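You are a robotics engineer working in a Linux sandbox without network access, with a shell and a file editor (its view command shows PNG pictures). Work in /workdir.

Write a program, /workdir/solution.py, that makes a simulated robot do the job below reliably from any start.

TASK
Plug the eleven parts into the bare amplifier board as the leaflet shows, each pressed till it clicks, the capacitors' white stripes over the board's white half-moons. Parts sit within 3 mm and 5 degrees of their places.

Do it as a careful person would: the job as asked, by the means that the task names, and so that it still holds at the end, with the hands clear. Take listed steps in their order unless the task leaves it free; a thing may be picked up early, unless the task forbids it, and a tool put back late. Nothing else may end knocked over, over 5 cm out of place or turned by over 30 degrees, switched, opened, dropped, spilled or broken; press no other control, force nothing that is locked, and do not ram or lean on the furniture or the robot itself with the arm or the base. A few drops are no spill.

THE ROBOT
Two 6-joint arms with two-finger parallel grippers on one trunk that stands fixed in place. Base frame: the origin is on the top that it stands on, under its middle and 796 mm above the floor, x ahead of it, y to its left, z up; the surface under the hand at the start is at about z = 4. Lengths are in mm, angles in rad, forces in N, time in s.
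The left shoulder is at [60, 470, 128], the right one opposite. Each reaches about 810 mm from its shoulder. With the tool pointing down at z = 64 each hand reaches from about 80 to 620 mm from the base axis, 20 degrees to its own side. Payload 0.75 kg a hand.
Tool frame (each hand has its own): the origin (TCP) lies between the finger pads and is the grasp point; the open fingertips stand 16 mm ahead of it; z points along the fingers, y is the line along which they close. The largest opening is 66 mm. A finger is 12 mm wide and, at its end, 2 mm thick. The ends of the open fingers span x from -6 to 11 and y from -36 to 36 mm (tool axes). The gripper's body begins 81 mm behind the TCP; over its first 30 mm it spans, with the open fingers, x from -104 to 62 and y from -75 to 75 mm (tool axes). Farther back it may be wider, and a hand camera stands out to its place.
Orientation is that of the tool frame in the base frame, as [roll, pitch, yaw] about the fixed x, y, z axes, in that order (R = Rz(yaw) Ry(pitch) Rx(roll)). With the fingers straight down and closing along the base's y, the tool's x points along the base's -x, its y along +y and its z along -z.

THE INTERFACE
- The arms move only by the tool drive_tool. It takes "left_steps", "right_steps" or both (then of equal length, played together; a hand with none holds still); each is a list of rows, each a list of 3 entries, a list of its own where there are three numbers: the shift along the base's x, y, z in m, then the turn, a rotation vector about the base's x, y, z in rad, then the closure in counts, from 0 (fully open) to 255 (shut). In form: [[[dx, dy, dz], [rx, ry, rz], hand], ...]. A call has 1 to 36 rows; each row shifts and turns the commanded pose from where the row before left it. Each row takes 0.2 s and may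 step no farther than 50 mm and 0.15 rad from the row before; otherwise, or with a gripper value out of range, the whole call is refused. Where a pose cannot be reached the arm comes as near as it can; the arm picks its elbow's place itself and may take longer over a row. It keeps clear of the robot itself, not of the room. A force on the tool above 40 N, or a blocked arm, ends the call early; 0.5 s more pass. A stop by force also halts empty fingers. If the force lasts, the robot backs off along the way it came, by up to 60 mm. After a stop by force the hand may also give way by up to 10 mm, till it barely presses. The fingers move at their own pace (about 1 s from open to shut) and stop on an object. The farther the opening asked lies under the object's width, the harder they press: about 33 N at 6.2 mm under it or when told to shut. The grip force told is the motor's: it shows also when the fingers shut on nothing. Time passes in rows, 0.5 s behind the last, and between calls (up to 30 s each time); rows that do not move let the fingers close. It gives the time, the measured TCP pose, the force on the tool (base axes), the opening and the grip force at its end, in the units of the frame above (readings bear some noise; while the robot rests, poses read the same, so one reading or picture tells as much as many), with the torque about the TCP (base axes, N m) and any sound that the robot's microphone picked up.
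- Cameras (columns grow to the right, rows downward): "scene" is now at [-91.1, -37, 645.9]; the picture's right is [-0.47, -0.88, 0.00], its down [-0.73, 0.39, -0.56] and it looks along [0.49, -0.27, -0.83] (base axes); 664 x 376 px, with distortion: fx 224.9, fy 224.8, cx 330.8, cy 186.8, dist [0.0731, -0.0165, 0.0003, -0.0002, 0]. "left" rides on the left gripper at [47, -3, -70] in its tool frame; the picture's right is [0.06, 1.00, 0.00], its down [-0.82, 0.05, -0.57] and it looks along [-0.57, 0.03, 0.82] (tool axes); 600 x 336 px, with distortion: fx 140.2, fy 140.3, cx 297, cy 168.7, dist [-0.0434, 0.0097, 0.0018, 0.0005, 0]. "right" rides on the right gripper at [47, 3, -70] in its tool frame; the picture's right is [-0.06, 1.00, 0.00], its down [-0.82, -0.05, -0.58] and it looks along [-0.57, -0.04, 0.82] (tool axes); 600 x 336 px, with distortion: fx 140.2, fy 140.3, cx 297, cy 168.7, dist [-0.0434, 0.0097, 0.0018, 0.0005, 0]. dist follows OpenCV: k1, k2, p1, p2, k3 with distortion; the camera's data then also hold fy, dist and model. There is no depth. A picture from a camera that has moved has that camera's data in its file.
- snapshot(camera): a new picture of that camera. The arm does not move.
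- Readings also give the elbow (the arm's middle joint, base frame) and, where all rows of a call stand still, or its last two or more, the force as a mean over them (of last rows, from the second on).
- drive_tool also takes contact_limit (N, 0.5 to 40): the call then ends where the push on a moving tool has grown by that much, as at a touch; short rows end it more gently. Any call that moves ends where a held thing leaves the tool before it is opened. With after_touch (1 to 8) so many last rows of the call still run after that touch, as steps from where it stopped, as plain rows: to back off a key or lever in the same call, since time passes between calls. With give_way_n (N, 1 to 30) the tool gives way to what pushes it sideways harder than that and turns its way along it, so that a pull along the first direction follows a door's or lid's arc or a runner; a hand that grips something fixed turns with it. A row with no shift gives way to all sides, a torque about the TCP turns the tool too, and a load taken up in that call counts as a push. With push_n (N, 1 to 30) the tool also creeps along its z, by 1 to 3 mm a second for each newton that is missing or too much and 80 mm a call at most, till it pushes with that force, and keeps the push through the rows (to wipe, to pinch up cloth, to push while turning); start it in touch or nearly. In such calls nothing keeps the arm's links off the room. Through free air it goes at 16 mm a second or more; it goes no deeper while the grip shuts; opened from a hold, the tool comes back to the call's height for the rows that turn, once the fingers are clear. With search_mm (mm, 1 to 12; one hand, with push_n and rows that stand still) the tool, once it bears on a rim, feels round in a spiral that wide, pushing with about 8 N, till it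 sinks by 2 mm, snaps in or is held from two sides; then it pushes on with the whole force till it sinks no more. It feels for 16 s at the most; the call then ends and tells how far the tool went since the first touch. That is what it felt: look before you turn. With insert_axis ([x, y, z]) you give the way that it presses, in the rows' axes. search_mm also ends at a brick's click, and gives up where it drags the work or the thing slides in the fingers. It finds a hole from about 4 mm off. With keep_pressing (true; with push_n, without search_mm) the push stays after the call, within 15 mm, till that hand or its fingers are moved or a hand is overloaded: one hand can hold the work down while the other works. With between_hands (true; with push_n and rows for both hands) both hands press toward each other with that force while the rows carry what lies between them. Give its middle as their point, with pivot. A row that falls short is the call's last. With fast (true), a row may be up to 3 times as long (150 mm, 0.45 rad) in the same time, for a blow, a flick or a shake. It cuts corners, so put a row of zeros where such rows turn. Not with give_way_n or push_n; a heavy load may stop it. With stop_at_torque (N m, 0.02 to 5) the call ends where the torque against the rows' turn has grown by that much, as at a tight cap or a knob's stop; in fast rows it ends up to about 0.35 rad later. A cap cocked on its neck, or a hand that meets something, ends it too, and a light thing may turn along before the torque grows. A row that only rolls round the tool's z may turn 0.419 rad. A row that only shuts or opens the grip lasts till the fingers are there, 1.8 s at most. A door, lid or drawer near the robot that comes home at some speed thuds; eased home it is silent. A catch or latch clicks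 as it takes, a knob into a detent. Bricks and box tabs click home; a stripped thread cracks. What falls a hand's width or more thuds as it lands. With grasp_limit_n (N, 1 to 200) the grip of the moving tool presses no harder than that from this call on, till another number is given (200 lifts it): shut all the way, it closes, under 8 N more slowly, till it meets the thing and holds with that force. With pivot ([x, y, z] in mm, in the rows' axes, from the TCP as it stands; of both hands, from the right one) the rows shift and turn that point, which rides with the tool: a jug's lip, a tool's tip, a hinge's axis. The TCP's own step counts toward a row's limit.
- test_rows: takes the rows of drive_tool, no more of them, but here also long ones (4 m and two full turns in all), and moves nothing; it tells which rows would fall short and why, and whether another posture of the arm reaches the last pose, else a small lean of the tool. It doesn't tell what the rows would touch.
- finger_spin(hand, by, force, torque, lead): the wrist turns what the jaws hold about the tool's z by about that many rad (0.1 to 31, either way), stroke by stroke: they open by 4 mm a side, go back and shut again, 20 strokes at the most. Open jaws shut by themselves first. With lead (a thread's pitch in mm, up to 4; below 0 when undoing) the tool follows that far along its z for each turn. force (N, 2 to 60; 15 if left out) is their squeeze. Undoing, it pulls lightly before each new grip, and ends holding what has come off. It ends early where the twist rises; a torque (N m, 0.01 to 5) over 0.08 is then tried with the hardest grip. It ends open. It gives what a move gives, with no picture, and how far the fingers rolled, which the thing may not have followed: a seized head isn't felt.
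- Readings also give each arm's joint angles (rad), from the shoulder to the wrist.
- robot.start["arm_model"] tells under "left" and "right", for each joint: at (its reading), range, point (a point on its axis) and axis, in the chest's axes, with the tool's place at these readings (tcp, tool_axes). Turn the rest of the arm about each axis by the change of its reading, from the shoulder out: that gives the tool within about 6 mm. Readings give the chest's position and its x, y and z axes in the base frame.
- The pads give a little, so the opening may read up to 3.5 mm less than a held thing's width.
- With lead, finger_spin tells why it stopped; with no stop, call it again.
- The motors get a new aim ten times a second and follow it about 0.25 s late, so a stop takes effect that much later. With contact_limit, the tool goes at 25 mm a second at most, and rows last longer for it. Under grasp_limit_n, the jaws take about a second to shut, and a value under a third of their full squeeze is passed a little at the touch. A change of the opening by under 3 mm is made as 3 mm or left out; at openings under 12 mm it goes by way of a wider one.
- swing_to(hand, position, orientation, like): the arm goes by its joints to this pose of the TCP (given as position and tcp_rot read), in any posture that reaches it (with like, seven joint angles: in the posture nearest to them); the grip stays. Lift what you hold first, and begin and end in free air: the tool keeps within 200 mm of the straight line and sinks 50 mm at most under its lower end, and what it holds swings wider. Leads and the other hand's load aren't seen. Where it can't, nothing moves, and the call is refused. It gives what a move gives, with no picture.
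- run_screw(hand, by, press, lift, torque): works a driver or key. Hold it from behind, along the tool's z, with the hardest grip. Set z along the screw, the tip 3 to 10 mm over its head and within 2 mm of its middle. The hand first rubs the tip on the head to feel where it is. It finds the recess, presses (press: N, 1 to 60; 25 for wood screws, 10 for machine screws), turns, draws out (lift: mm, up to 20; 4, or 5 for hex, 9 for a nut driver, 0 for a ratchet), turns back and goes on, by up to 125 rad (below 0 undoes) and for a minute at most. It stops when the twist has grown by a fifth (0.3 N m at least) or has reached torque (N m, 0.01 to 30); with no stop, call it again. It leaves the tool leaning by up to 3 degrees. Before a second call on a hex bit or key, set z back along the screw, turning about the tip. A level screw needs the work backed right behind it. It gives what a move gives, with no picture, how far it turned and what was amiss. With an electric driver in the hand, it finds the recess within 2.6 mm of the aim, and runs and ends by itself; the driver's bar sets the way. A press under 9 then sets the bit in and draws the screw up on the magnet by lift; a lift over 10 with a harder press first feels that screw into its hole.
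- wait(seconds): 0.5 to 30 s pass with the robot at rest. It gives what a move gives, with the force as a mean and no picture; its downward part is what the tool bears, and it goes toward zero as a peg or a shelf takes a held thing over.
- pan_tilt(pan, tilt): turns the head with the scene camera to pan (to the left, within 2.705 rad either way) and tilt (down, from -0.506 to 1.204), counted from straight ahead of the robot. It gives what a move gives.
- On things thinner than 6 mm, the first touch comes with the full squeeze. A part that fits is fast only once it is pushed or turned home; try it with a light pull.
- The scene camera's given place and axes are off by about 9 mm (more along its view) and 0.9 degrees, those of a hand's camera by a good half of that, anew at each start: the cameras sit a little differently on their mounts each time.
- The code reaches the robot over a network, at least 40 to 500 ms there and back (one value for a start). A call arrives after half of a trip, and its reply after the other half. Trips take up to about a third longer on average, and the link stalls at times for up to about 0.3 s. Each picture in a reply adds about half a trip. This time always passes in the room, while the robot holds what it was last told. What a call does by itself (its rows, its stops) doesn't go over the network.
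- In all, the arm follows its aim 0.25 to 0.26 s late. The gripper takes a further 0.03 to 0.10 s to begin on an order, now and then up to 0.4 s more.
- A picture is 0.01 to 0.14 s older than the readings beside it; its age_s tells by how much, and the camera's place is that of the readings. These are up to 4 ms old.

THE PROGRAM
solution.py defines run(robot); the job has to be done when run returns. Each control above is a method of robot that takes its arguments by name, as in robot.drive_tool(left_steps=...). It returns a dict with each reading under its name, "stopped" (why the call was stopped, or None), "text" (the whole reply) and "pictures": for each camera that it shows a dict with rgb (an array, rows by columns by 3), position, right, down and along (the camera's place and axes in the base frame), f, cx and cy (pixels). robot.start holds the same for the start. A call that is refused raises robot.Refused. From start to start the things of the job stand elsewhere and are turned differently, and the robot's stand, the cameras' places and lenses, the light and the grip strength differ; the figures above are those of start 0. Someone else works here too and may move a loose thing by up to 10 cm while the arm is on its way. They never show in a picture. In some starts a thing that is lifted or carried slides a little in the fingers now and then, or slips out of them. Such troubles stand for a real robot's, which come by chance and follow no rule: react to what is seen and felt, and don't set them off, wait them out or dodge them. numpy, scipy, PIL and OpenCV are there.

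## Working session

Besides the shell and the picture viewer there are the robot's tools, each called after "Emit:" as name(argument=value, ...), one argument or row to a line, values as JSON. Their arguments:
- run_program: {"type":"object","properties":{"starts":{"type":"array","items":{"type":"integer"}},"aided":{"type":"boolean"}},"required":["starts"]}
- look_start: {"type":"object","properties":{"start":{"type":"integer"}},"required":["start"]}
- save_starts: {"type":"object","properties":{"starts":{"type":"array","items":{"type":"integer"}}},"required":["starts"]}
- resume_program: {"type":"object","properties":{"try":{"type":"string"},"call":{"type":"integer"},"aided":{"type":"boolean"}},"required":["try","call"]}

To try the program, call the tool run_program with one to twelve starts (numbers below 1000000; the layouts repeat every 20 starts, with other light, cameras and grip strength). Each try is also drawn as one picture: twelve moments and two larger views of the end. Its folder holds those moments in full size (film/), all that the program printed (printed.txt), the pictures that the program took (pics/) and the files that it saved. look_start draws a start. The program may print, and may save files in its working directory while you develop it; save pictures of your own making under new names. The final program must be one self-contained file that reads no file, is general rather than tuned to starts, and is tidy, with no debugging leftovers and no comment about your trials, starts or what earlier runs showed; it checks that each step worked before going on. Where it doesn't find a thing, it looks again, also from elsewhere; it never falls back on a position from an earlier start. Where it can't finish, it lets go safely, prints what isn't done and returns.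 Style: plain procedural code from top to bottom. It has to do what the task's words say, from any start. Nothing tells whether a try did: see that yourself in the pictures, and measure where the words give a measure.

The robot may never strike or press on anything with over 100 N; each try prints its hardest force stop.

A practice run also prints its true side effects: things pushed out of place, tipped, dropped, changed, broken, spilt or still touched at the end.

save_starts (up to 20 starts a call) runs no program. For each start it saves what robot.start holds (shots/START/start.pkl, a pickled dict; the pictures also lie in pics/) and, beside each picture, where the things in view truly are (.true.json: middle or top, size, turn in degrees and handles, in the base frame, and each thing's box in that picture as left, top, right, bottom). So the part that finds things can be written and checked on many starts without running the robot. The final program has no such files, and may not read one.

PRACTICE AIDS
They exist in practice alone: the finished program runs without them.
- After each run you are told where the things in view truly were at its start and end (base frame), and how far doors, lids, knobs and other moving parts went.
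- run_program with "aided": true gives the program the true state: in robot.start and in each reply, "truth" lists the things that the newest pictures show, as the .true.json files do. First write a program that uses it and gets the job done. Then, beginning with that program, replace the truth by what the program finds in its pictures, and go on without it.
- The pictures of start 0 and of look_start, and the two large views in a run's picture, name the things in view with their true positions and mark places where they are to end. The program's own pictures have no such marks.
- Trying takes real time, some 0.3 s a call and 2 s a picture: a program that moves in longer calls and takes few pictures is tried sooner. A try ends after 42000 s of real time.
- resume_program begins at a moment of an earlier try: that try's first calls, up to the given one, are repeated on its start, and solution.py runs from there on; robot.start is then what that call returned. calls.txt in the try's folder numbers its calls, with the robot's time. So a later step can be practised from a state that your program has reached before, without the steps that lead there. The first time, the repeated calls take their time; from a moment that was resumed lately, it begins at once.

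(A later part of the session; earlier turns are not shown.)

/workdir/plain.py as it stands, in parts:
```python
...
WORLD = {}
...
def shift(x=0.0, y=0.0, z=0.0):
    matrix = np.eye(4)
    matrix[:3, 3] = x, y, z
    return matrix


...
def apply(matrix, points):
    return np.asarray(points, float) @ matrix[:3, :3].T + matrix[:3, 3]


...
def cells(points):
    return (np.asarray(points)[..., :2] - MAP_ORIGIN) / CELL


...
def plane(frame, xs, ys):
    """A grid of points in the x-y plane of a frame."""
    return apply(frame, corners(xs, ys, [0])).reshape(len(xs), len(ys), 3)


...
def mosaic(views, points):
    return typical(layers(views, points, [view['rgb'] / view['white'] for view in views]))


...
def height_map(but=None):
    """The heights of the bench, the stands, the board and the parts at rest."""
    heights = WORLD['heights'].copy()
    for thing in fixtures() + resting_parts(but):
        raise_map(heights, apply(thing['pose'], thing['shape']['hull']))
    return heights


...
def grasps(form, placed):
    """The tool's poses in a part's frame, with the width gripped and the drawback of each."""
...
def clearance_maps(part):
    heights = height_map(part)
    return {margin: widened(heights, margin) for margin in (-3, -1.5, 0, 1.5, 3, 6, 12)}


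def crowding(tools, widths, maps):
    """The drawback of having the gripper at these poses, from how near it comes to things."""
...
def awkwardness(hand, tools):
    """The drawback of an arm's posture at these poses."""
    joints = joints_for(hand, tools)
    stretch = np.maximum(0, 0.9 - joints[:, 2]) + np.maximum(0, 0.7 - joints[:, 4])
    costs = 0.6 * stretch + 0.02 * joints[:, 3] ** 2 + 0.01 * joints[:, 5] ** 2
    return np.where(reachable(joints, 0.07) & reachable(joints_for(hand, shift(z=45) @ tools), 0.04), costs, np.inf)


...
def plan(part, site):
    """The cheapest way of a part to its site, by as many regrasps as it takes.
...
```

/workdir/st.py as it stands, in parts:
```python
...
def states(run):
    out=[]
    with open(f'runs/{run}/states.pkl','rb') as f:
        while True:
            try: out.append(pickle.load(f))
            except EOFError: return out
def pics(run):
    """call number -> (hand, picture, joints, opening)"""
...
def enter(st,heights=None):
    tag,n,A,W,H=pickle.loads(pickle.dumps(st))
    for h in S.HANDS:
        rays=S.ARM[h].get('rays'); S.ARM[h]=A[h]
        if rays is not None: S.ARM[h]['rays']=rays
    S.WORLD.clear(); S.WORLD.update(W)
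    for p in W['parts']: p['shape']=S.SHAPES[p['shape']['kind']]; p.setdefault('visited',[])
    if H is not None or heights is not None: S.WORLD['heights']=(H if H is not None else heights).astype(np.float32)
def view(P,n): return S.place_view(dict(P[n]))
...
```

```bash
cd /workdir; sed -n '/^def fixtures/,/^def patches/p;/^def unlikeness/,/^def search/p' src/50_find.py; ls runs/019_start192/pics | sed -n '100,130p' | tr '\n' ' '
```

```text
def fixtures():
    return [{'shape': HOLDER, 'pose': WORLD['board']}] + WORLD['stands']


def resting_parts(but=None):
    return [part for part in WORLD['parts'] if part['pose'] is not None and part is not but]


def middle_of(part):
    return apply(part['pose'], part['shape']['middle'])


def lies_on(fixture, points):
    return np.all(abs(apply(inverse(fixture['pose']), points)[..., :2]) < fixture['shape']['hull'].max(0)[:2], -1)


def floor_under(points):
    """The height of the table, the mat, the stands or the board under points."""
    on_mat = apply(inverse(WORLD['bench']), points)[..., 0] > MAT_FRONT
    level = WORLD['bench'][2, 3] + np.where(on_mat, MAT_TOP, TABLE_TOP)
    for fixture in fixtures():
        level = np.where(lies_on(fixture, points), fixture['pose'][2, 3], level)
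    return level


def parts_mask(view):
    """The pixels that the known parts cover."""
    mask = np.zeros(view['free'].shape, bool)
    for part in WORLD['parts']:
        placed = view['tool'] @ part['in hand'] if part is ARM[view['hand']]['held'] else part['pose']
        if placed is not None:
            mask |= cover(view, apply(placed, part['shape']['hull']))
    return grown(mask, 3)


def layers(views, points, images):
    """The images' values at a grid of points, for each view that looks down on them; NaN where it does not."""
    stack = []
    for view, image in zip(views, images):
        values, shown = sample(view, points, image)
        sight = points - view['camera'][:3, 3]
        distance = np.linalg.norm(sight, axis=-1)
        shown &= (-sight[..., 2] > 0.5 * distance) & (distance < 380) & (sight @ view['camera'][:3, 2] > 0)
        values[~shown] = np.nan
        stack.append(values)
    return np.array(stack)


def typical(stack, share=0.5):
    """The value that this share of the views stays under; zero where there is none."""
    ranks = np.round(np.maximum(np.isfinite(stack).sum(0) - 1, 0) * share).astype(int)
    return np.nan_to_num(np.take_along_axis(np.sort(stack, 0), ranks[None], 0)[0])


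def mosaic(views, points):
    return typical(layers(views, points, [view['rgb'] / view['white'] for view in views]))


def patches(views, point, radius, count, others):
def unlikeness(colours, material):
    """The squared distance of colours from a material's, in units of what is usual."""
    base, dimmest, brightest = MATERIALS[material]
    base = np.float32(base)
    lit = np.clip(colours @ base / (base @ base), dimmest, brightest)
    return ((colours - lit[..., None] * base) ** 2).sum(-1) / (0.05 + 0.1 * lit * base.max()) ** 2


def likeness(view, material):
    """How much each pixel looks like a material. The cooler's metal is known by the ripple of its fins."""
    colours = view['rgb'] / view['white']
    if material != 'metal':
        return np.exp(-unlikeness(colours, material))
    grey = colours.max(2)
    ripple = cv2.morphologyEx(grey, cv2.MORPH_CLOSE, np.ones((3, 3), np.uint8)) - grey
    return cv2.blur(np.minimum(ripple * 10, 1), (3, 3)) * (grey - colours.min(2) < 0.15)


def peaks(votes, least):
    """The local maxima of a map, best first."""
    found = np.argwhere((votes == cv2.dilate(votes, np.ones((9, 9), np.uint8))) & (votes > least))
    return sorted(map(tuple, found), key=lambda peak: -votes[peak])


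def coloured_spots(views, form):
    """The spots on the bench that look most like a kind of part."""
    points = plane(WORLD['bench'], np.arange(-220, 92, 2.0), np.arange(-340, 341, 2.0))
    points[..., 2] = floor_under(points)
    spread, share = (3, 0.7) if form['key'] == 'blue' else (1, 0.5)  # lying stripe up, it shows only a thin blue rim
    images = [cv2.dilate(likeness(view, form['key']) * ~parts_mask(view), np.ones((spread, spread))) for view in views]
    votes = np.max([typical(layers(views, points + (0, 0, height), images), share) for height in (6, 13)], 0)
    votes = cv2.GaussianBlur(votes, (0, 0), form['size'].mean() / 5)
    xx, yy, xy = (cv2.Sobel(votes, -1, dx, dy) for dx, dy in ((2, 0), (0, 2), (1, 1)))
    roundness = (-(xx + yy) - np.hypot(xx - yy, 2 * xy)) * form['size'].mean() ** 2 / 100
    return [points[peak] for peak in peaks(roundness, 0.03)]


def blocked_spots(views):
    """The spots where something stands over a slot."""
    spots = []
    for stand, x in itertools.product(WORLD['stands'], SLOTS):
        points = plane(stand['pose'], x + np.array([-5, 0, 5]), np.arange(-68, 69, 2.0))
        levels = layers(views, points, [view['rgb'].max(2) for view in views])
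        depths = typical(1 - levels[:, 1] / np.maximum(levels[:, [0, 2]].min(1), 1), 0.8)
        hidden = cv2.GaussianBlur(1 - depths[None] / max(np.percentile(depths, 80), 0.05), (0, 0), 3)
        spots += [points[1, peak[1]] for peak in peaks(hidden, 0.4)]
    return spots


def lying_attitudes(form, point):
    """The ways in which a part can lie at a point. On the board it may also lean on its neighbours."""
    rolls = (0, 90) if len(form['turns']) > 1 else range(30, 360, 60)
    leans = (90, 60, 35) if lies_on(fixtures()[0], point) else [90]
    return [turn('y', lean) @ turn('z', roll) for lean in leans for roll in rolls] + [turn('y', 180)]


def laid(form, bearing, point):
    """The pose of a part that rests in an attitude with its middle over a point."""
    placed = shift(*point) @ bearing @ shift(*-form['middle'])
    return shift(z=floor_under(np.array(point, float)) - apply(placed, form['body'])[:, 2].min()) @ placed


def upright(placed):
    return placed[2, 2] > 0.95


def spreads_at(form, placed, lying=(6, 6, 2, 0.1, 0.1, 0.3)):
    """The ways in which a resting part may stray from its expected pose."""
    if upright(placed):
        return np.diag((3, 5, 0.15, 0.003, 0.003, 0.002 if form['kind'] == 'choke' else 0.1))
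    return np.r_[np.diag(lying), [(0, 0, 0, *placed[:3, 2] * 2 * lying[5] * (form['kind'] in STRIPED))]]


def colour_match(piece, form, labels, distance):
    """How well the colours of a shape stand out in a patch, for each shift of its drawing."""
    names, labels = materials(form), labels[::2, ::2]
    if 'gains' not in piece:
        size = len(piece['shown']) // 3 * 2 + 1
        plain = cv2.medianBlur(np.clip(piece['colours'] * 180, 0, 255).astype(np.uint8), size) / np.float32(180)
        oddness = np.log1p(((piece['colours'] - plain) ** 2).sum(2) / 0.12**2)
        usable = piece['shown'] & (piece['others'][::2, ::2] < 1 / distance)
        piece['gains'] = {name: (np.minimum(oddness, 2) - np.log1p(unlikeness(piece['colours'], name)) * 1.3) * usable
                          for name in set(names[1:])}
    return sum(cv2.filter2D(gains, -1, np.float32(names == name)[labels], borderType=cv2.BORDER_CONSTANT)
               for name, gains in piece['gains'].items()) / max((labels > 0).sum(), 1)


def sweep(pieces, form, placed, shifts):
    """The best of these shifts of a placed shape and its score, by how its colours or fins stand out in patches."""
    total, middle = 0, apply(placed, form['middle'])
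    for piece in pieces:
        labels = cast(piece, form, placed)[1]
        if form['kind'] == 'cooler':
            scores = cv2.dilate(ribbing(piece, form, labels), np.ones((3, 3) if len(pieces) > 1 else (1, 1)))
        else:
            scores = colour_match(piece, form, labels, np.linalg.norm(middle - piece['camera'][:3, 3]))
        local = apply(inverse(piece['camera']), np.r_[[middle], middle + shifts])
        flat = local[:, 1::-1] / local[:, 2:] / piece['pitch']
        total += map_coordinates(scores, (flat[1:] - flat[0]).T + len(scores) // 2, order=1)
    return shift(*shifts[np.argmax(total)]) @ placed, total.max() / len(pieces)


def guesses(views, form, point, others, reach=18):
    """The rough poses that a part near a point may have, each with its score, best first."""
    point = np.r_[point[:2], floor_under(point)]
    pieces = patches(views, point + (0, 0, 9), np.linalg.norm(form['size']) / 2 + reach, 3, others)
    if not pieces:
        return []
    steps = np.arange(-reach, reach + 1, 1.5)
    spots = point + corners(steps, steps, [0])
    spots[:, 2] = floor_under(spots)
    found = [sweep(pieces, form, laid(form, turn('z', yaw) @ bearing, point), spots - point)
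             for bearing in lying_attitudes(form, point) for yaw in range(0, 360, 20)]
    for stand, x, angle in itertools.product(WORLD['stands'], SLOTS, (0,) if len(form['turns']) > 1 else (0, 180)):
        local = apply(inverse(stand['pose']), point)
        if abs(local[0] - x) < reach and abs(local[1]) < STAND_SIZE[1] + 10:
            placed, score = sweep(pieces, form, stand['pose'] @ shift(x, local[1]) @ turn('z', angle),
                                  corners(np.arange(-7.5, 8, 1.5), steps, [0]) @ stand['pose'][:3, :3].T)
            found.append((placed, score + 0.1))
    return sorted(found, key=lambda entry: -entry[1])


def recognise(views, form, rough, others):
    """Fits a part from rough poses. Gives each fit with its verdict, best first."""
    middle = apply(rough[0], form['middle'])
    pieces = patches(views, middle, np.linalg.norm(form['size']) / 2 + 8, 5, others)
    tries = [(guess, guess, None) for guess in rough]
    for count, blurs in ((20, (1, 0.5)), (7, (0.5, 0, 0, 0))):
        tries = [(guess, *match(pieces, form, guess, spreads_at(form, guess), blurs, placed))
                 for guess, placed, _ in tries[:count]]
        tries.sort(key=lambda entry: -entry[2][0] * (1.05 if upright(entry[0]) else 1))
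    return [entry[1:] for entry in tries]


def merit(form, placed, verdict):
    """How convincing a fit is; a true one comes to about one or more."""
    middle, (gain, misfit) = apply(placed, form['middle']), verdict[:2] / max(verdict[2], 100)
    if lies_on(fixtures()[0], middle):  # the dark board gives less contrast
        return (gain - 3 * max(0, misfit - 0.45)) / 1.5
    x, y, _ = apply(inverse(WORLD['bench']), middle)
    unusual = (x < -230 or x > 82 or abs(y) > 280) * (1.5 if form['key'] in ('black', 'metal') else 0.4)
    return (gain - max(0, misfit - 0.6) - unusual) / (1.0 if form['kind'] == 'cooler' else 2.3)


def difference(form, first, second):
    """How far apart two poses of a part are, in mm and in rad, allowing for its symmetry."""
    distance = np.linalg.norm(apply(first, form['middle']) - apply(second, form['middle']))
    turns = [twist(inverse(first) @ second @ turn('z', angle))[3:] for angle in form['turns']]
    return distance, np.linalg.norm(turns, axis=1).min()


def adopt(part, fits):
    """Takes the best fit as a part's pose, and notes whether the other ways round fit clearly worse."""
    form, (placed, verdict) = part['shape'], fits[0]
    rivals = [other[0] for rival, other in fits if difference(form, placed, rival)[1] > 0.6
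              and upright(rival) >= upright(placed)]
    part.update(pose=rested(form, placed), merit=merit(form, placed, verdict),
                sure=max(rivals, default=0) < 0.97 * verdict[0])


def search(views):
158_right.png 160_right.json 160_right.png 165_right.json 165_right.png 176_right.json 176_right.png 182_left.json 182_left.png 184_left.json 184_left.png 188_left.json 188_left.png 191_left.json 191_left.png 196_left.json 196_left.png 207_right.json 207_right.png 214_right.json 214_right.png 216_right.json 216_right.png 221_right.json 221_right.png 223_right.json 223_right.png 228_right.json 228_right.png 241_right.json 241_right.png 
```

```bash
cd /workdir; cat src/60_plan.py; cat st.py; ls runs/019_start192/pics | awk -F_ '$1>=394 && $1<=405' | grep png | tr '\n' ' '
```

```text
# ---------------------------------------------------------------- planning grasps and regrasps

CONTACT = np.array([3.4, 0, 12])
GRIP_ROOM = 6.0
PAD_GIVE = 1.2
# Room to the sides, room underneath, and the drawback of having no more than that.
BODY_CROWDING = ((3, 3, 1.0), (6, 6, 0.25), (12, 11, 0.0))
FINGER_CROWDING = ((-3, -1, 5.0), (-1.5, 0, 2.5), (0, 0.5, 1.0), (1.5, 1, 0.35), (3, 1.5, 0.1), (6, 3, 0.0))


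def roll_of(form, placed):
    """The turn about its axis by which a lying round part is off a flat side, in degrees."""
    return np.degrees(np.arctan2(placed[2, 1], placed[2, 0])) if form['round'] and abs(placed[2, 2]) < 0.7 else 0.0


def grasps(form, placed):
    """The tool's poses in a part's frame, with the width gripped and the drawback of each."""
    depth, width, height = form['size']
    azimuths = np.arange(0, 360, 22.5 if form['round'] else 90)
    spins = np.array([turn('z', roll_of(form, placed) + azimuth) for azimuth in azimuths])
    asides = (0, -1.7, 1.7) if form['round'] else (0, -1.7, 1.7, -3.4, 3.4)
    rows = []
    for level, aside, angle in itertools.product(np.linspace(min(height / 2, 10), height - 4, 3), asides,
                                                 range(0, 360, 15)):
        drawback = 0.02 * max(level - 10, 0) + 0.1 * (level > height - 5) + 0.01 * aside**2
        rows.append((shift(aside, 0, level) @ turn('y', angle), drawback, False))
    for side, skew, aside, up, angle in itertools.product((90, -90), (0, -12, 12, -22, 22), (0, -1.7, 1.7), (0, 1.5),
                                                          range(-30, 31, 15)):
        frame = shift(z=(height - PIN_LENGTH) / 2) @ turn('x', side) @ turn('z', skew) @ shift(aside, 0, up)
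        rows.append((frame @ turn('y', angle), 0.8 + 0.05 * aside**2 + 0.1 * up + 0.04 * abs(skew), True))
    frames, drawbacks, endwise = (np.array(column) for column in zip(*rows))
    widths = np.where(endwise, height + PIN_LENGTH, np.where(azimuths % 180 == 0, width, depth)[:, None])
    tools = spins[:, None] @ frames @ DOWN @ shift(*-CONTACT)
    tipping = 0.35 * (form['kind'] in STRIPED) * tools[..., 1, 1] ** 2  # held along its pins, a can may swivel
    return tools.reshape(-1, 4, 4), widths.ravel(), (drawbacks + tipping).ravel()


def clearance_maps(part):
    heights = height_map(part)
    return {margin: widened(heights, margin) for margin in (-3, -1.5, 0, 1.5, 3, 6, 12)}


def crowding(tools, widths, maps):
    """The drawback of having the gripper at these poses, from how near it comes to things."""
    costs = np.full(len(tools), np.inf)
    for margin, room, cost in BODY_CROWDING:
        chosen = np.flatnonzero(np.isfinite(costs) | (margin == 3))
        costs[chosen[headroom(maps[margin], tools[chosen], BODY_POINTS) > room]] = cost
    for width in np.unique(widths):
        chosen = np.flatnonzero((widths == width) & np.isfinite(costs))
        extra = np.full(len(tools), np.inf)
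        for margin, room, cost in FINGER_CROWDING:
            chosen = chosen[headroom(maps[margin], tools[chosen], finger_points(width + GRIP_ROOM)) > room]
            extra[chosen] = cost
        costs += np.where(widths == width, extra, 0)
    return costs


def awkwardness(hand, tools):
    """The drawback of an arm's posture at these poses."""
    joints = joints_for(hand, tools)
    stretch = np.maximum(0, 0.9 - joints[:, 2]) + np.maximum(0, 0.7 - joints[:, 4])
    costs = 0.6 * stretch + 0.02 * joints[:, 3] ** 2 + 0.01 * joints[:, 5] ** 2
    return np.where(reachable(joints, 0.07) & reachable(joints_for(hand, shift(z=45) @ tools), 0.04), costs, np.inf)


def ratings(placed, on_board, tools, widths, maps):
    """The cost of holding a part at a pose by each of these grasps, for each hand."""
    tools = placed @ tools
    leans = np.degrees(np.arccos(np.clip(-tools[:, 2, 2], -1, 1)))
    chosen = np.flatnonzero((leans < 54) & (abs(tools[:, 2, 1]) < 0.42))
    costs = np.full((2, len(tools)), np.inf)
    costs[:, chosen] = [awkwardness(hand, tools[chosen]) for hand in HANDS]
    chosen = np.flatnonzero(np.isfinite(costs).any(0))
    costs[:, chosen] += 0.5 + (2.5 if on_board else 0.15) * (leans[chosen] / 45) ** 2 + 2 * tools[chosen, 2, 1] ** 2 \
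        + crowding(tools[chosen], widths[chosen], maps)
    return costs


def place_pose(place):
    """The pose of a part at a place, which goes with the board or with its stand."""
    if 'stand' in place:
        return place['stand']['pose'] @ place['local']
    return WORLD['board' if place['kind'] == 'board' else 'bench'] @ place['local']


def board_places(part, site):
    return [{'kind': 'board', 'site': site, 'local': shift(*SITES[site][1:3]) @ turn('z', angle), 'cost': 0.0}
            for angle in part['shape']['turns']]


def slot_places(part, maps):
    """The free places where a part can be stood in a slot."""
    ys = np.linspace(-1, 1, 6) * (STAND_SIZE[1] - part['shape']['size'][1] / 2 - 5)
    places = [{'kind': 'slot', 'stand': stand, 'local': shift(x, y) @ turn('z', angle), 'cost': 0.2 + abs(y) / 600}
              for stand, x, y, angle in itertools.product(WORLD['stands'], SLOTS, ys, (0, 180))]
    return [place for place in places if headroom(maps[6], place_pose(place), part['shape']['body']) > -2]


def side_attitudes(part, yaws):
    """The attitudes of a part on its side that suit its grasps."""
    return [turn('z', yaw) @ turn('y', 90) @ turn('z', roll - roll_of(part['shape'], part['pose']))
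            for roll, yaw in itertools.product(range(0, 360, 90), yaws)]


def groove_places(part, maps):
    """The free places where a round part can be laid along a slot, which keeps it from rolling."""
    form, attitudes = part['shape'], side_attitudes(part, (90, -90))
    places = [{'kind': 'groove', 'stand': stand, 'cost': 0.1,
               'local': shift(x, y, form['size'][0] / 2) @ lying @ shift(*-form['middle'])}
              for stand, x, y, lying in itertools.product(WORLD['stands'], SLOTS, (-45, 0, 45), attitudes)]
    return [place for place in places if form['round'] and headroom(maps[6], place_pose(place), form['hull']) > -2]


def table_spots(heights):
    """Free spots on the table in front of the board, one on each side and one in the middle."""
    ring = np.c_[np.r_[arc(12, np.arange(0, 360, 45)), arc(26, np.arange(0, 360, 20))], np.zeros(26)]
    spots = []
    for ys in ((200, 160, 230), (120, 90, 60), (-110, -150, -70)):
        points = apply(WORLD['bench'], corners((-170, -200, -130), ys, [TABLE_TOP]))
        spots += [point for point in points if headroom(heights, shift(*point), ring) > -2][:1]
    return spots


def table_places(part, maps):
    """Free places on the table where a part can be laid on a side."""
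    form, places = part['shape'], []
    for point, lying in itertools.product(table_spots(maps[12]), side_attitudes(part, range(0, 360, 45))):
        tall = np.ptp(apply(lying, form['body'])[:, 2]) - form['size'].min()
        places.append({'kind': 'table', 'local': inverse(WORLD['bench']) @ laid(form, lying, point),
                       'cost': 0.01 * tall + 2 * form['round']})
    return places


def plan(part, site):
    """The cheapest way of a part to its site, by as many regrasps as it takes.

    Gives the hand and the grasp to begin with, the places to choose from, each with the cost that remains from there,
    and whether the part is hard to get at.
    """
    maps = clearance_maps(part)
    tools, widths, drawbacks = grasps(part['shape'], part['pose'])
    start = ratings(part['pose'], False, tools, widths, maps) + drawbacks
    for hand, grasp in part['failed']:
        start[HANDS.index(hand)] += 1.5 * (np.linalg.norm(tools[:, :3, :3] - grasp[:3, :3], axis=(1, 2)) < 0.5)
    places, costs = [], []
    for more, enough in ((board_places(part, site), 2.3), (slot_places(part, maps), 3.3),
                         (groove_places(part, maps), 6.0 * part['shape']['round']), (table_places(part, maps), np.inf)):
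        for place, old in itertools.product(more, part['visited'] + [part['pose']]):
            place['cost'] += np.less(difference(part['shape'], place_pose(place), old), (20, 0.4)).all()
        places += more
        costs += [ratings(place_pose(place), place['kind'] == 'board', tools, widths, maps) for place in more]
        table = np.array(costs)
        final = np.array([place['kind'] == 'board' for place in places])
        remaining, stays = np.where(final, 0, np.inf), [place['cost'] for place in places]
        for _ in range(4):
            onward = (table + remaining[:, None, None]).min(0)
            remaining = np.where(final, 0, (table + drawbacks + onward).min((1, 2)) + stays)
        totals = start + (table + remaining[:, None, None]).min(0)
        if totals.min() < enough:
            break
    for place, cost in zip(places, remaining):
        place['remaining'] = cost
    side, index = np.unravel_index(np.argmin(totals), totals.shape)
    return {'cost': totals.min(), 'hand': HANDS[side], 'grasp': tools[index], 'width': widths[index], 'places': places,
            'cramped': start.min() > 3}


def destination(hand, part, places):
    """The best of the places for a part as it is held, or None."""
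    maps, side = clearance_maps(part), HANDS.index(hand)
    tools, widths = inverse(part['in hand'])[None], np.array([ARM[hand]['opening'] + PAD_GIVE])
    costs = [place['remaining'] + ratings(place_pose(place), place['kind'] == 'board', tools, widths, maps)[side, 0]
             for place in places]
    return places[int(np.argmin(costs))] if np.isfinite(min(costs)) else None
import pickle, numpy as np, cv2, plain as S
from dv import save, sheet
np.set_printoptions(precision=2,suppress=True,linewidth=200)
def states(run):
    out=[]
    with open(f'runs/{run}/states.pkl','rb') as f:
        while True:
            try: out.append(pickle.load(f))
            except EOFError: return out
def pics(run):
    """call number -> (hand, picture, joints, opening)"""
    from dv import toolT
    out={}; i=0; last=None
    with open(f'runs/{run}/log.pkl','rb') as f:
        while True:
            try: n,k,o=pickle.load(f)
            except EOFError: return out
            i+=1
            if 'left_position' in o: last=o
            if n=='snapshot' and k['camera']!='scene':
                h=k['camera']; p=o['pictures'][h]; out[i]=dict({a:p[a] for a in ('rgb','f','fy','cx','cy','dist')},hand=h,joints=S.backward(h,toolT(last,h)),opening=last[h+'_opening'],n=i)
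def enter(st,heights=None):
    tag,n,A,W,H=pickle.loads(pickle.dumps(st))
    for h in S.HANDS:
        rays=S.ARM[h].get('rays'); S.ARM[h]=A[h]
        if rays is not None: S.ARM[h]['rays']=rays
    S.WORLD.clear(); S.WORLD.update(W)
    for p in W['parts']: p['shape']=S.SHAPES[p['shape']['kind']]; p.setdefault('visited',[])
    if H is not None or heights is not None: S.WORLD['heights']=(H if H is not None else heights).astype(np.float32)
def view(P,n): return S.place_view(dict(P[n]))
def newrun():
    for h in S.HANDS: S.ARM[h].pop('rays',None)
def model(piece,form,placed):
    near,lab=S.cast(piece,form,placed); im=cv2.resize(np.clip(piece['colours']*220,0,255).astype(np.uint8),None,fx=4,fy=4,interpolation=cv2.INTER_CUBIC)
    lab=cv2.resize(lab.astype(np.uint8),im.shape[:2],interpolation=cv2.INTER_NEAREST); names=np.array([0]+[k+1 for k,s in enumerate(form['solids']) for _ in s['faces']])
    g=lab if len(form['solids'][0]['faces'])<8 else names[lab]
    e=(g!=np.roll(g,1,0))|(g!=np.roll(g,1,1)); o=im.copy(); o[e]=(255,0,255); return im,o
394_left.png 396_left.png 400_left.png 405_right.png 
```

```bash
cd /workdir; cat > v1.py <<'EOF'
from st import *
R='019_start192'
ss=states(R); fills=[s for s in ss if s[0]=='fill']
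print([(s[0],s[1]) for s in ss if 394<=s[1]<=600 and s[0] in('fill','look_round','inspect')])
s=[s for s in fills if s[1]>=540][0]; enter(s)
part=[p for p in S.WORLD['parts'] if p['shape']['kind']=='transformer'][0]; print(part['pose'])
H=S.height_map(part); im=cv2.applyColorMap(np.clip(H*4,0,255).astype(np.uint8),cv2.COLORMAP_JET)[...,::-1].copy()
for p in S.cells(S.apply(part['pose'],part['shape']['hull'])): cv2.circle(im,(int(p[1]),int(p[0])),0,(255,255,255))
im=cv2.resize(im[130:380,430:680][::-1,::-1],None,fx=2.7,fy=2.7,interpolation=cv2.INTER_NEAREST)
a=[cv2.imread(f'runs/{R}/pics/{n}_left.png')[...,::-1] for n in (396,400)]
a=np.vstack(a); im=im[:672,:672]; cv2.imwrite('v1.png',np.hstack([im,a])[...,::-1])
maps=S.clearance_maps(part); tools,widths,dr=S.grasps(part['shape'],part['pose'])
T=part['pose']@tools; leans=np.degrees(np.arccos(np.clip(-T[:,2,2],-1,1))); ch=(leans<54)&(abs(T[:,2,1])<.42)
aw=S.awkwardness('left',T[ch]); cr=S.crowding(T[ch],widths[ch],maps)
print(ch.sum(),np.isfinite(aw).sum(),np.isfinite(cr).sum(),(aw+cr).min())
w=S.plan(part,8); print(w['cost'],w['cramped']); print([(p['kind'],round(p['remaining'],1)) for p in w['places'] if np.isfinite(p['remaining'])][:60], len(w['places']))
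EOF
python v1.py
```

```text
[('inspect', 394), ('look_round', 404), ('look_round', 438), ('look_round', 481), ('look_round', 516), ('fill', 551), ('fill', 594)]
[[  0.06   0.    -1.   403.25]
 [ -0.01  -1.    -0.   195.65]
 [ -1.     0.01  -0.06  16.82]
 [  0.     0.     0.     1.  ]]
510 510 0 inf
inf True
[('board', np.float64(0.0)), ('board', np.float64(0.0)), ('slot', np.float64(1.6)), ('slot', np.float64(1.6)), ('slot', np.float64(1.5)), ('slot', np.float64(1.5)), ('slot', np.float64(1.6)), ('slot', np.float64(1.6)), ('slot', np.float64(2.0)), ('slot', np.float64(2.0)), ('slot', np.float64(2.0)), ('slot', np.float64(2.0)), ('slot', np.float64(2.0)), ('slot', np.float64(2.0)), ('slot', np.float64(2.2)), ('slot', np.float64(2.2)), ('slot', np.float64(2.2)), ('slot', np.float64(2.2)), ('slot', np.float64(2.2)), ('slot', np.float64(2.2)), ('slot', np.float64(3.2)), ('slot', np.float64(3.2)), ('slot', np.float64(1.4)), ('slot', np.float64(1.4)), ('slot', np.float64(1.3)), ('slot', np.float64(1.3)), ('slot', np.float64(1.3)), ('slot', np.float64(1.3)), ('slot', np.float64(1.3)), ('slot', np.float64(1.3)), ('slot', np.float64(1.3)), ('slot', np.float64(1.3)), ('slot', np.float64(1.3)), ('slot', np.float64(1.3)), ('slot', np.float64(1.4)), ('slot', np.float64(1.4)), ('slot', np.float64(1.3)), ('slot', np.float64(1.3)), ('slot', np.float64(1.3)), ('slot', np.float64(1.3)), ('slot', np.float64(1.8)), ('slot', np.float64(1.8)), ('table', np.float64(2.9)), ('table', np.float64(3.7)), ('table', np.float64(3.7)), ('table', np.float64(3.7)), ('table', np.float64(3.7)), ('table', np.float64(3.7)), ('table', np.float64(2.9)), ('table', np.float64(2.7)), ('table', np.float64(3.9)), ('table', np.float64(4.2)), ('table', np.float64(4.2)), ('table', np.float64(4.2)), ('table', np.float64(4.2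)), ('table', np.float64(4.1)), ('table', np.float64(3.1)), ('table', np.float64(3.1)), ('table', np.float64(2.9)), ('table', np.float64(3.7))] 138
```

View /workdir/v1.png

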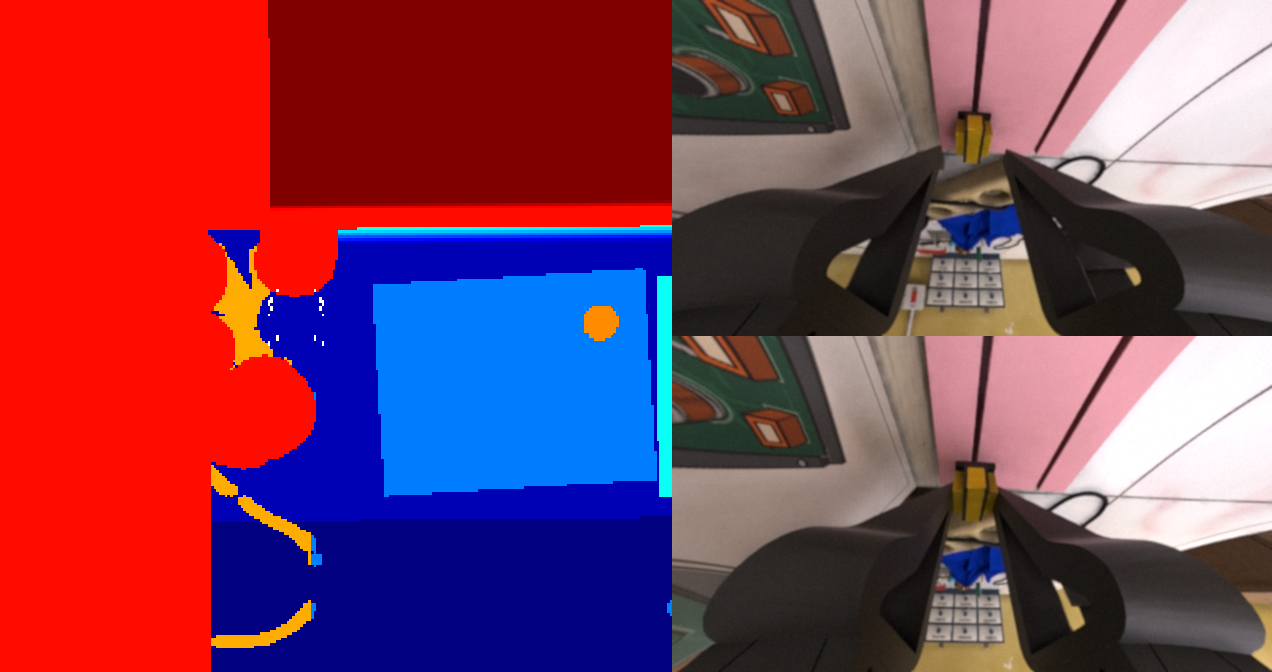

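```bash
cd /workdir; sed -n '/^def find_leaflet/,/^def call_up/p' src/50_find.py; grep -n "BODY_POINTS\|^FINGER\|def finger_points" -A4 src/10_base.py | head -50
```

```text
def find_leaflet(views):
    """The frame of the leaflet's foot: that of the leaning plane on which the pictures agree best."""
    greys = [view['rgb'].mean(2).astype(np.float32) for view in views]
    best = 0.3, WORLD['bench'] @ shift(LEAFLET_FOOT - 10, 0, MAT_TOP)
    for offset, yaw in itertools.product(range(-24, 25, 2), range(-4, 5, 2)):
        foot = WORLD['bench'] @ shift(LEAFLET_FOOT + offset, 70, MAT_TOP) @ turn('z', yaw)
        sheet = plane(foot @ turn('y', LEAFLET_LEAN - 90), np.arange(8, 130, 3), np.arange(-190, 190, 3))
        details = np.array([layer - cv2.GaussianBlur(layer, (7, 7), 2.5) for layer in layers(views, sheet, greys)])
        known = np.isfinite(details)
        details = np.where(known, details, 0)
        power = (details**2).sum(0)
        agreement = (details.sum(0) ** 2 - power).sum() / ((known.sum(0) - 1) * power + 1e-9).sum()
        if agreement > best[0]:
            best = agreement, foot
    return best[1]


def map_points():
    return plane(shift(*MAP_ORIGIN), np.arange(MAP_SHAPE[0]) * CELL, np.arange(MAP_SHAPE[1]) * CELL)


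def bench_map(views):
    """The heights of the bench and of the clutter on it. Without pictures, all of it counts as crowded."""
    points = map_points()
    heights = points[..., 2] = floor_under(points)
    x, y, _ = np.moveaxis(apply(inverse(WORLD['bench']), points), -1, 0)
    clutter = np.full(MAP_SHAPE, 55.0)
    if views:
        views = [dict(view, free=view['free'] & ~parts_mask(view)) for view in views]
        seen = mosaic(views, points + (0, 0, 3))
        odd = (np.ptp(seen, axis=2) > 0.17) | (seen.max(2) < 0.4)
        odd &= ~grown(heights > WORLD['bench'][2, 3] + MAT_TOP + 1, 6)
        for part in resting_parts():
            distances = np.linalg.norm((points - middle_of(part))[..., :2], axis=-1)
            odd &= distances > np.linalg.norm(part['shape']['size']) / 2
        thin, wide = (grown(~grown(~odd, pixels), pixels + spare) for pixels, spare in ((1, 1), (7, 6)))
        _, labels, boxes, _ = cv2.connectedComponentsWithStats(thin.astype(np.uint8))
        thin &= (boxes[:, 2:4].max(1) * CELL > 27)[labels]
        clutter = np.where(wide | (x > 90) | (abs(y) > 345), 55, np.where(thin, np.where(abs(y) > 290, 45, 16), 0))
    slope = apply(inverse(WORLD['leaflet']), points)[..., 0] / np.tan(np.radians(LEAFLET_LEAN))
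    leaflet, trunk = np.minimum(slope + 4, 300) * (abs(y - 70) < 240), 170 * (points[..., 0] < TRUNK_FRONT)
    return np.max([np.minimum(heights, WORLD['bench'][2, 3] + MAT_TOP), clutter, leaflet, trunk], 0).astype(np.float32)


def height_map(but=None):
    """The heights of the bench, the stands, the board and the parts at rest."""
    heights = WORLD['heights'].copy()
    for thing in fixtures() + resting_parts(but):
        raise_map(heights, apply(thing['pose'], thing['shape']['hull']))
    return heights


# ---------------------------------------------------------------- looking round

# Where each hand looks, in the bench's frame, and its yaw and pitch.
SURVEY = {'right': ((-100, -60, 30, -10), (-110, -220, -30, 0), (-20, -150, 0, -25), (10, -240, -80, 0),
                    (0, -170, 70, -20)),
          'left': ((-120, 120, -60, -15), (-130, 230, 10, 10), (-80, 170, 60, -10), (-20, 250, 0, -20),
                   (-10, 130, -20, -25), (30, 130, -80, -20), (40, 210, -90, 0), (-70, 200, -130, 0))}


def call_up(hand):
179:FINGER = np.array([[16, -1.4, 8.2, 0, 2.1], [-22, -15.4, 16.1, 4, 18.3],
180-                   [-45, -24, 26, 6.3, 29], [-60, -30, 27, 7, 33]])
181-# Boxes round the rail, the mount on the far side, the camera and the wrist.
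182-GRIPPER_BOXES = (((-32, 32), (-77, 77), (-110, -78)), ((-106, -30), (-25, 25), (-135, -92)),
183-                 ((34, 65), (-16, 16), (-94, -63)), ((-40, 40), (-42, 42), (-230, -110)))
--
191:def finger_points(opening):
192-    """Points on the surface of both fingers."""
193-    points = []
194-    for z in (16, 13, 10, 6, 1, -5, -13, -22, -33, -45, -60):
195-        x0, x1, y0, y1 = (np.interp(-z, -FINGER[:, 0], FINGER[:, k]) for k in range(1, 5))
--
209:BODY_POINTS = body_points()
```

```bash
cd /workdir; cat > v2.py <<'EOF'
from st import *
R='019_start192'
ss=states(R); P=pics(R)
s=[s for s in ss if s[0]=='fill' and s[1]==551][0]; enter(s)
ns=[n for n in P if 394<n<=404]; print(ns)
a=[P[n]['rgb'] for n in ns][:4]
while len(a)<4: a.append(a[0]*0)
views=[view(P,n) for n in P if 516<n<551]
pts=S.plane(S.shift(0,0,7),np.arange(480,300,-.5),np.arange(320,120,-.5))
m=np.clip(S.mosaic(views,pts)*220,0,255).astype(np.uint8)
H=S.height_map(); h=cv2.remap(H,*(S.cells(pts)[...,k].astype(np.float32) for k in (1,0)),cv2.INTER_NEAREST)
h=cv2.applyColorMap(np.clip(h*4,0,255).astype(np.uint8),cv2.COLORMAP_JET)[...,::-1]
left=cv2.resize(np.vstack([m,h]),(373,672))
cv2.imwrite('v1.png',np.hstack([left,np.vstack(a[:2]),np.vstack(a[2:])])[...,::-1])
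EOF
python v2.py
```

```text
[396, 398, 401, 404]
```

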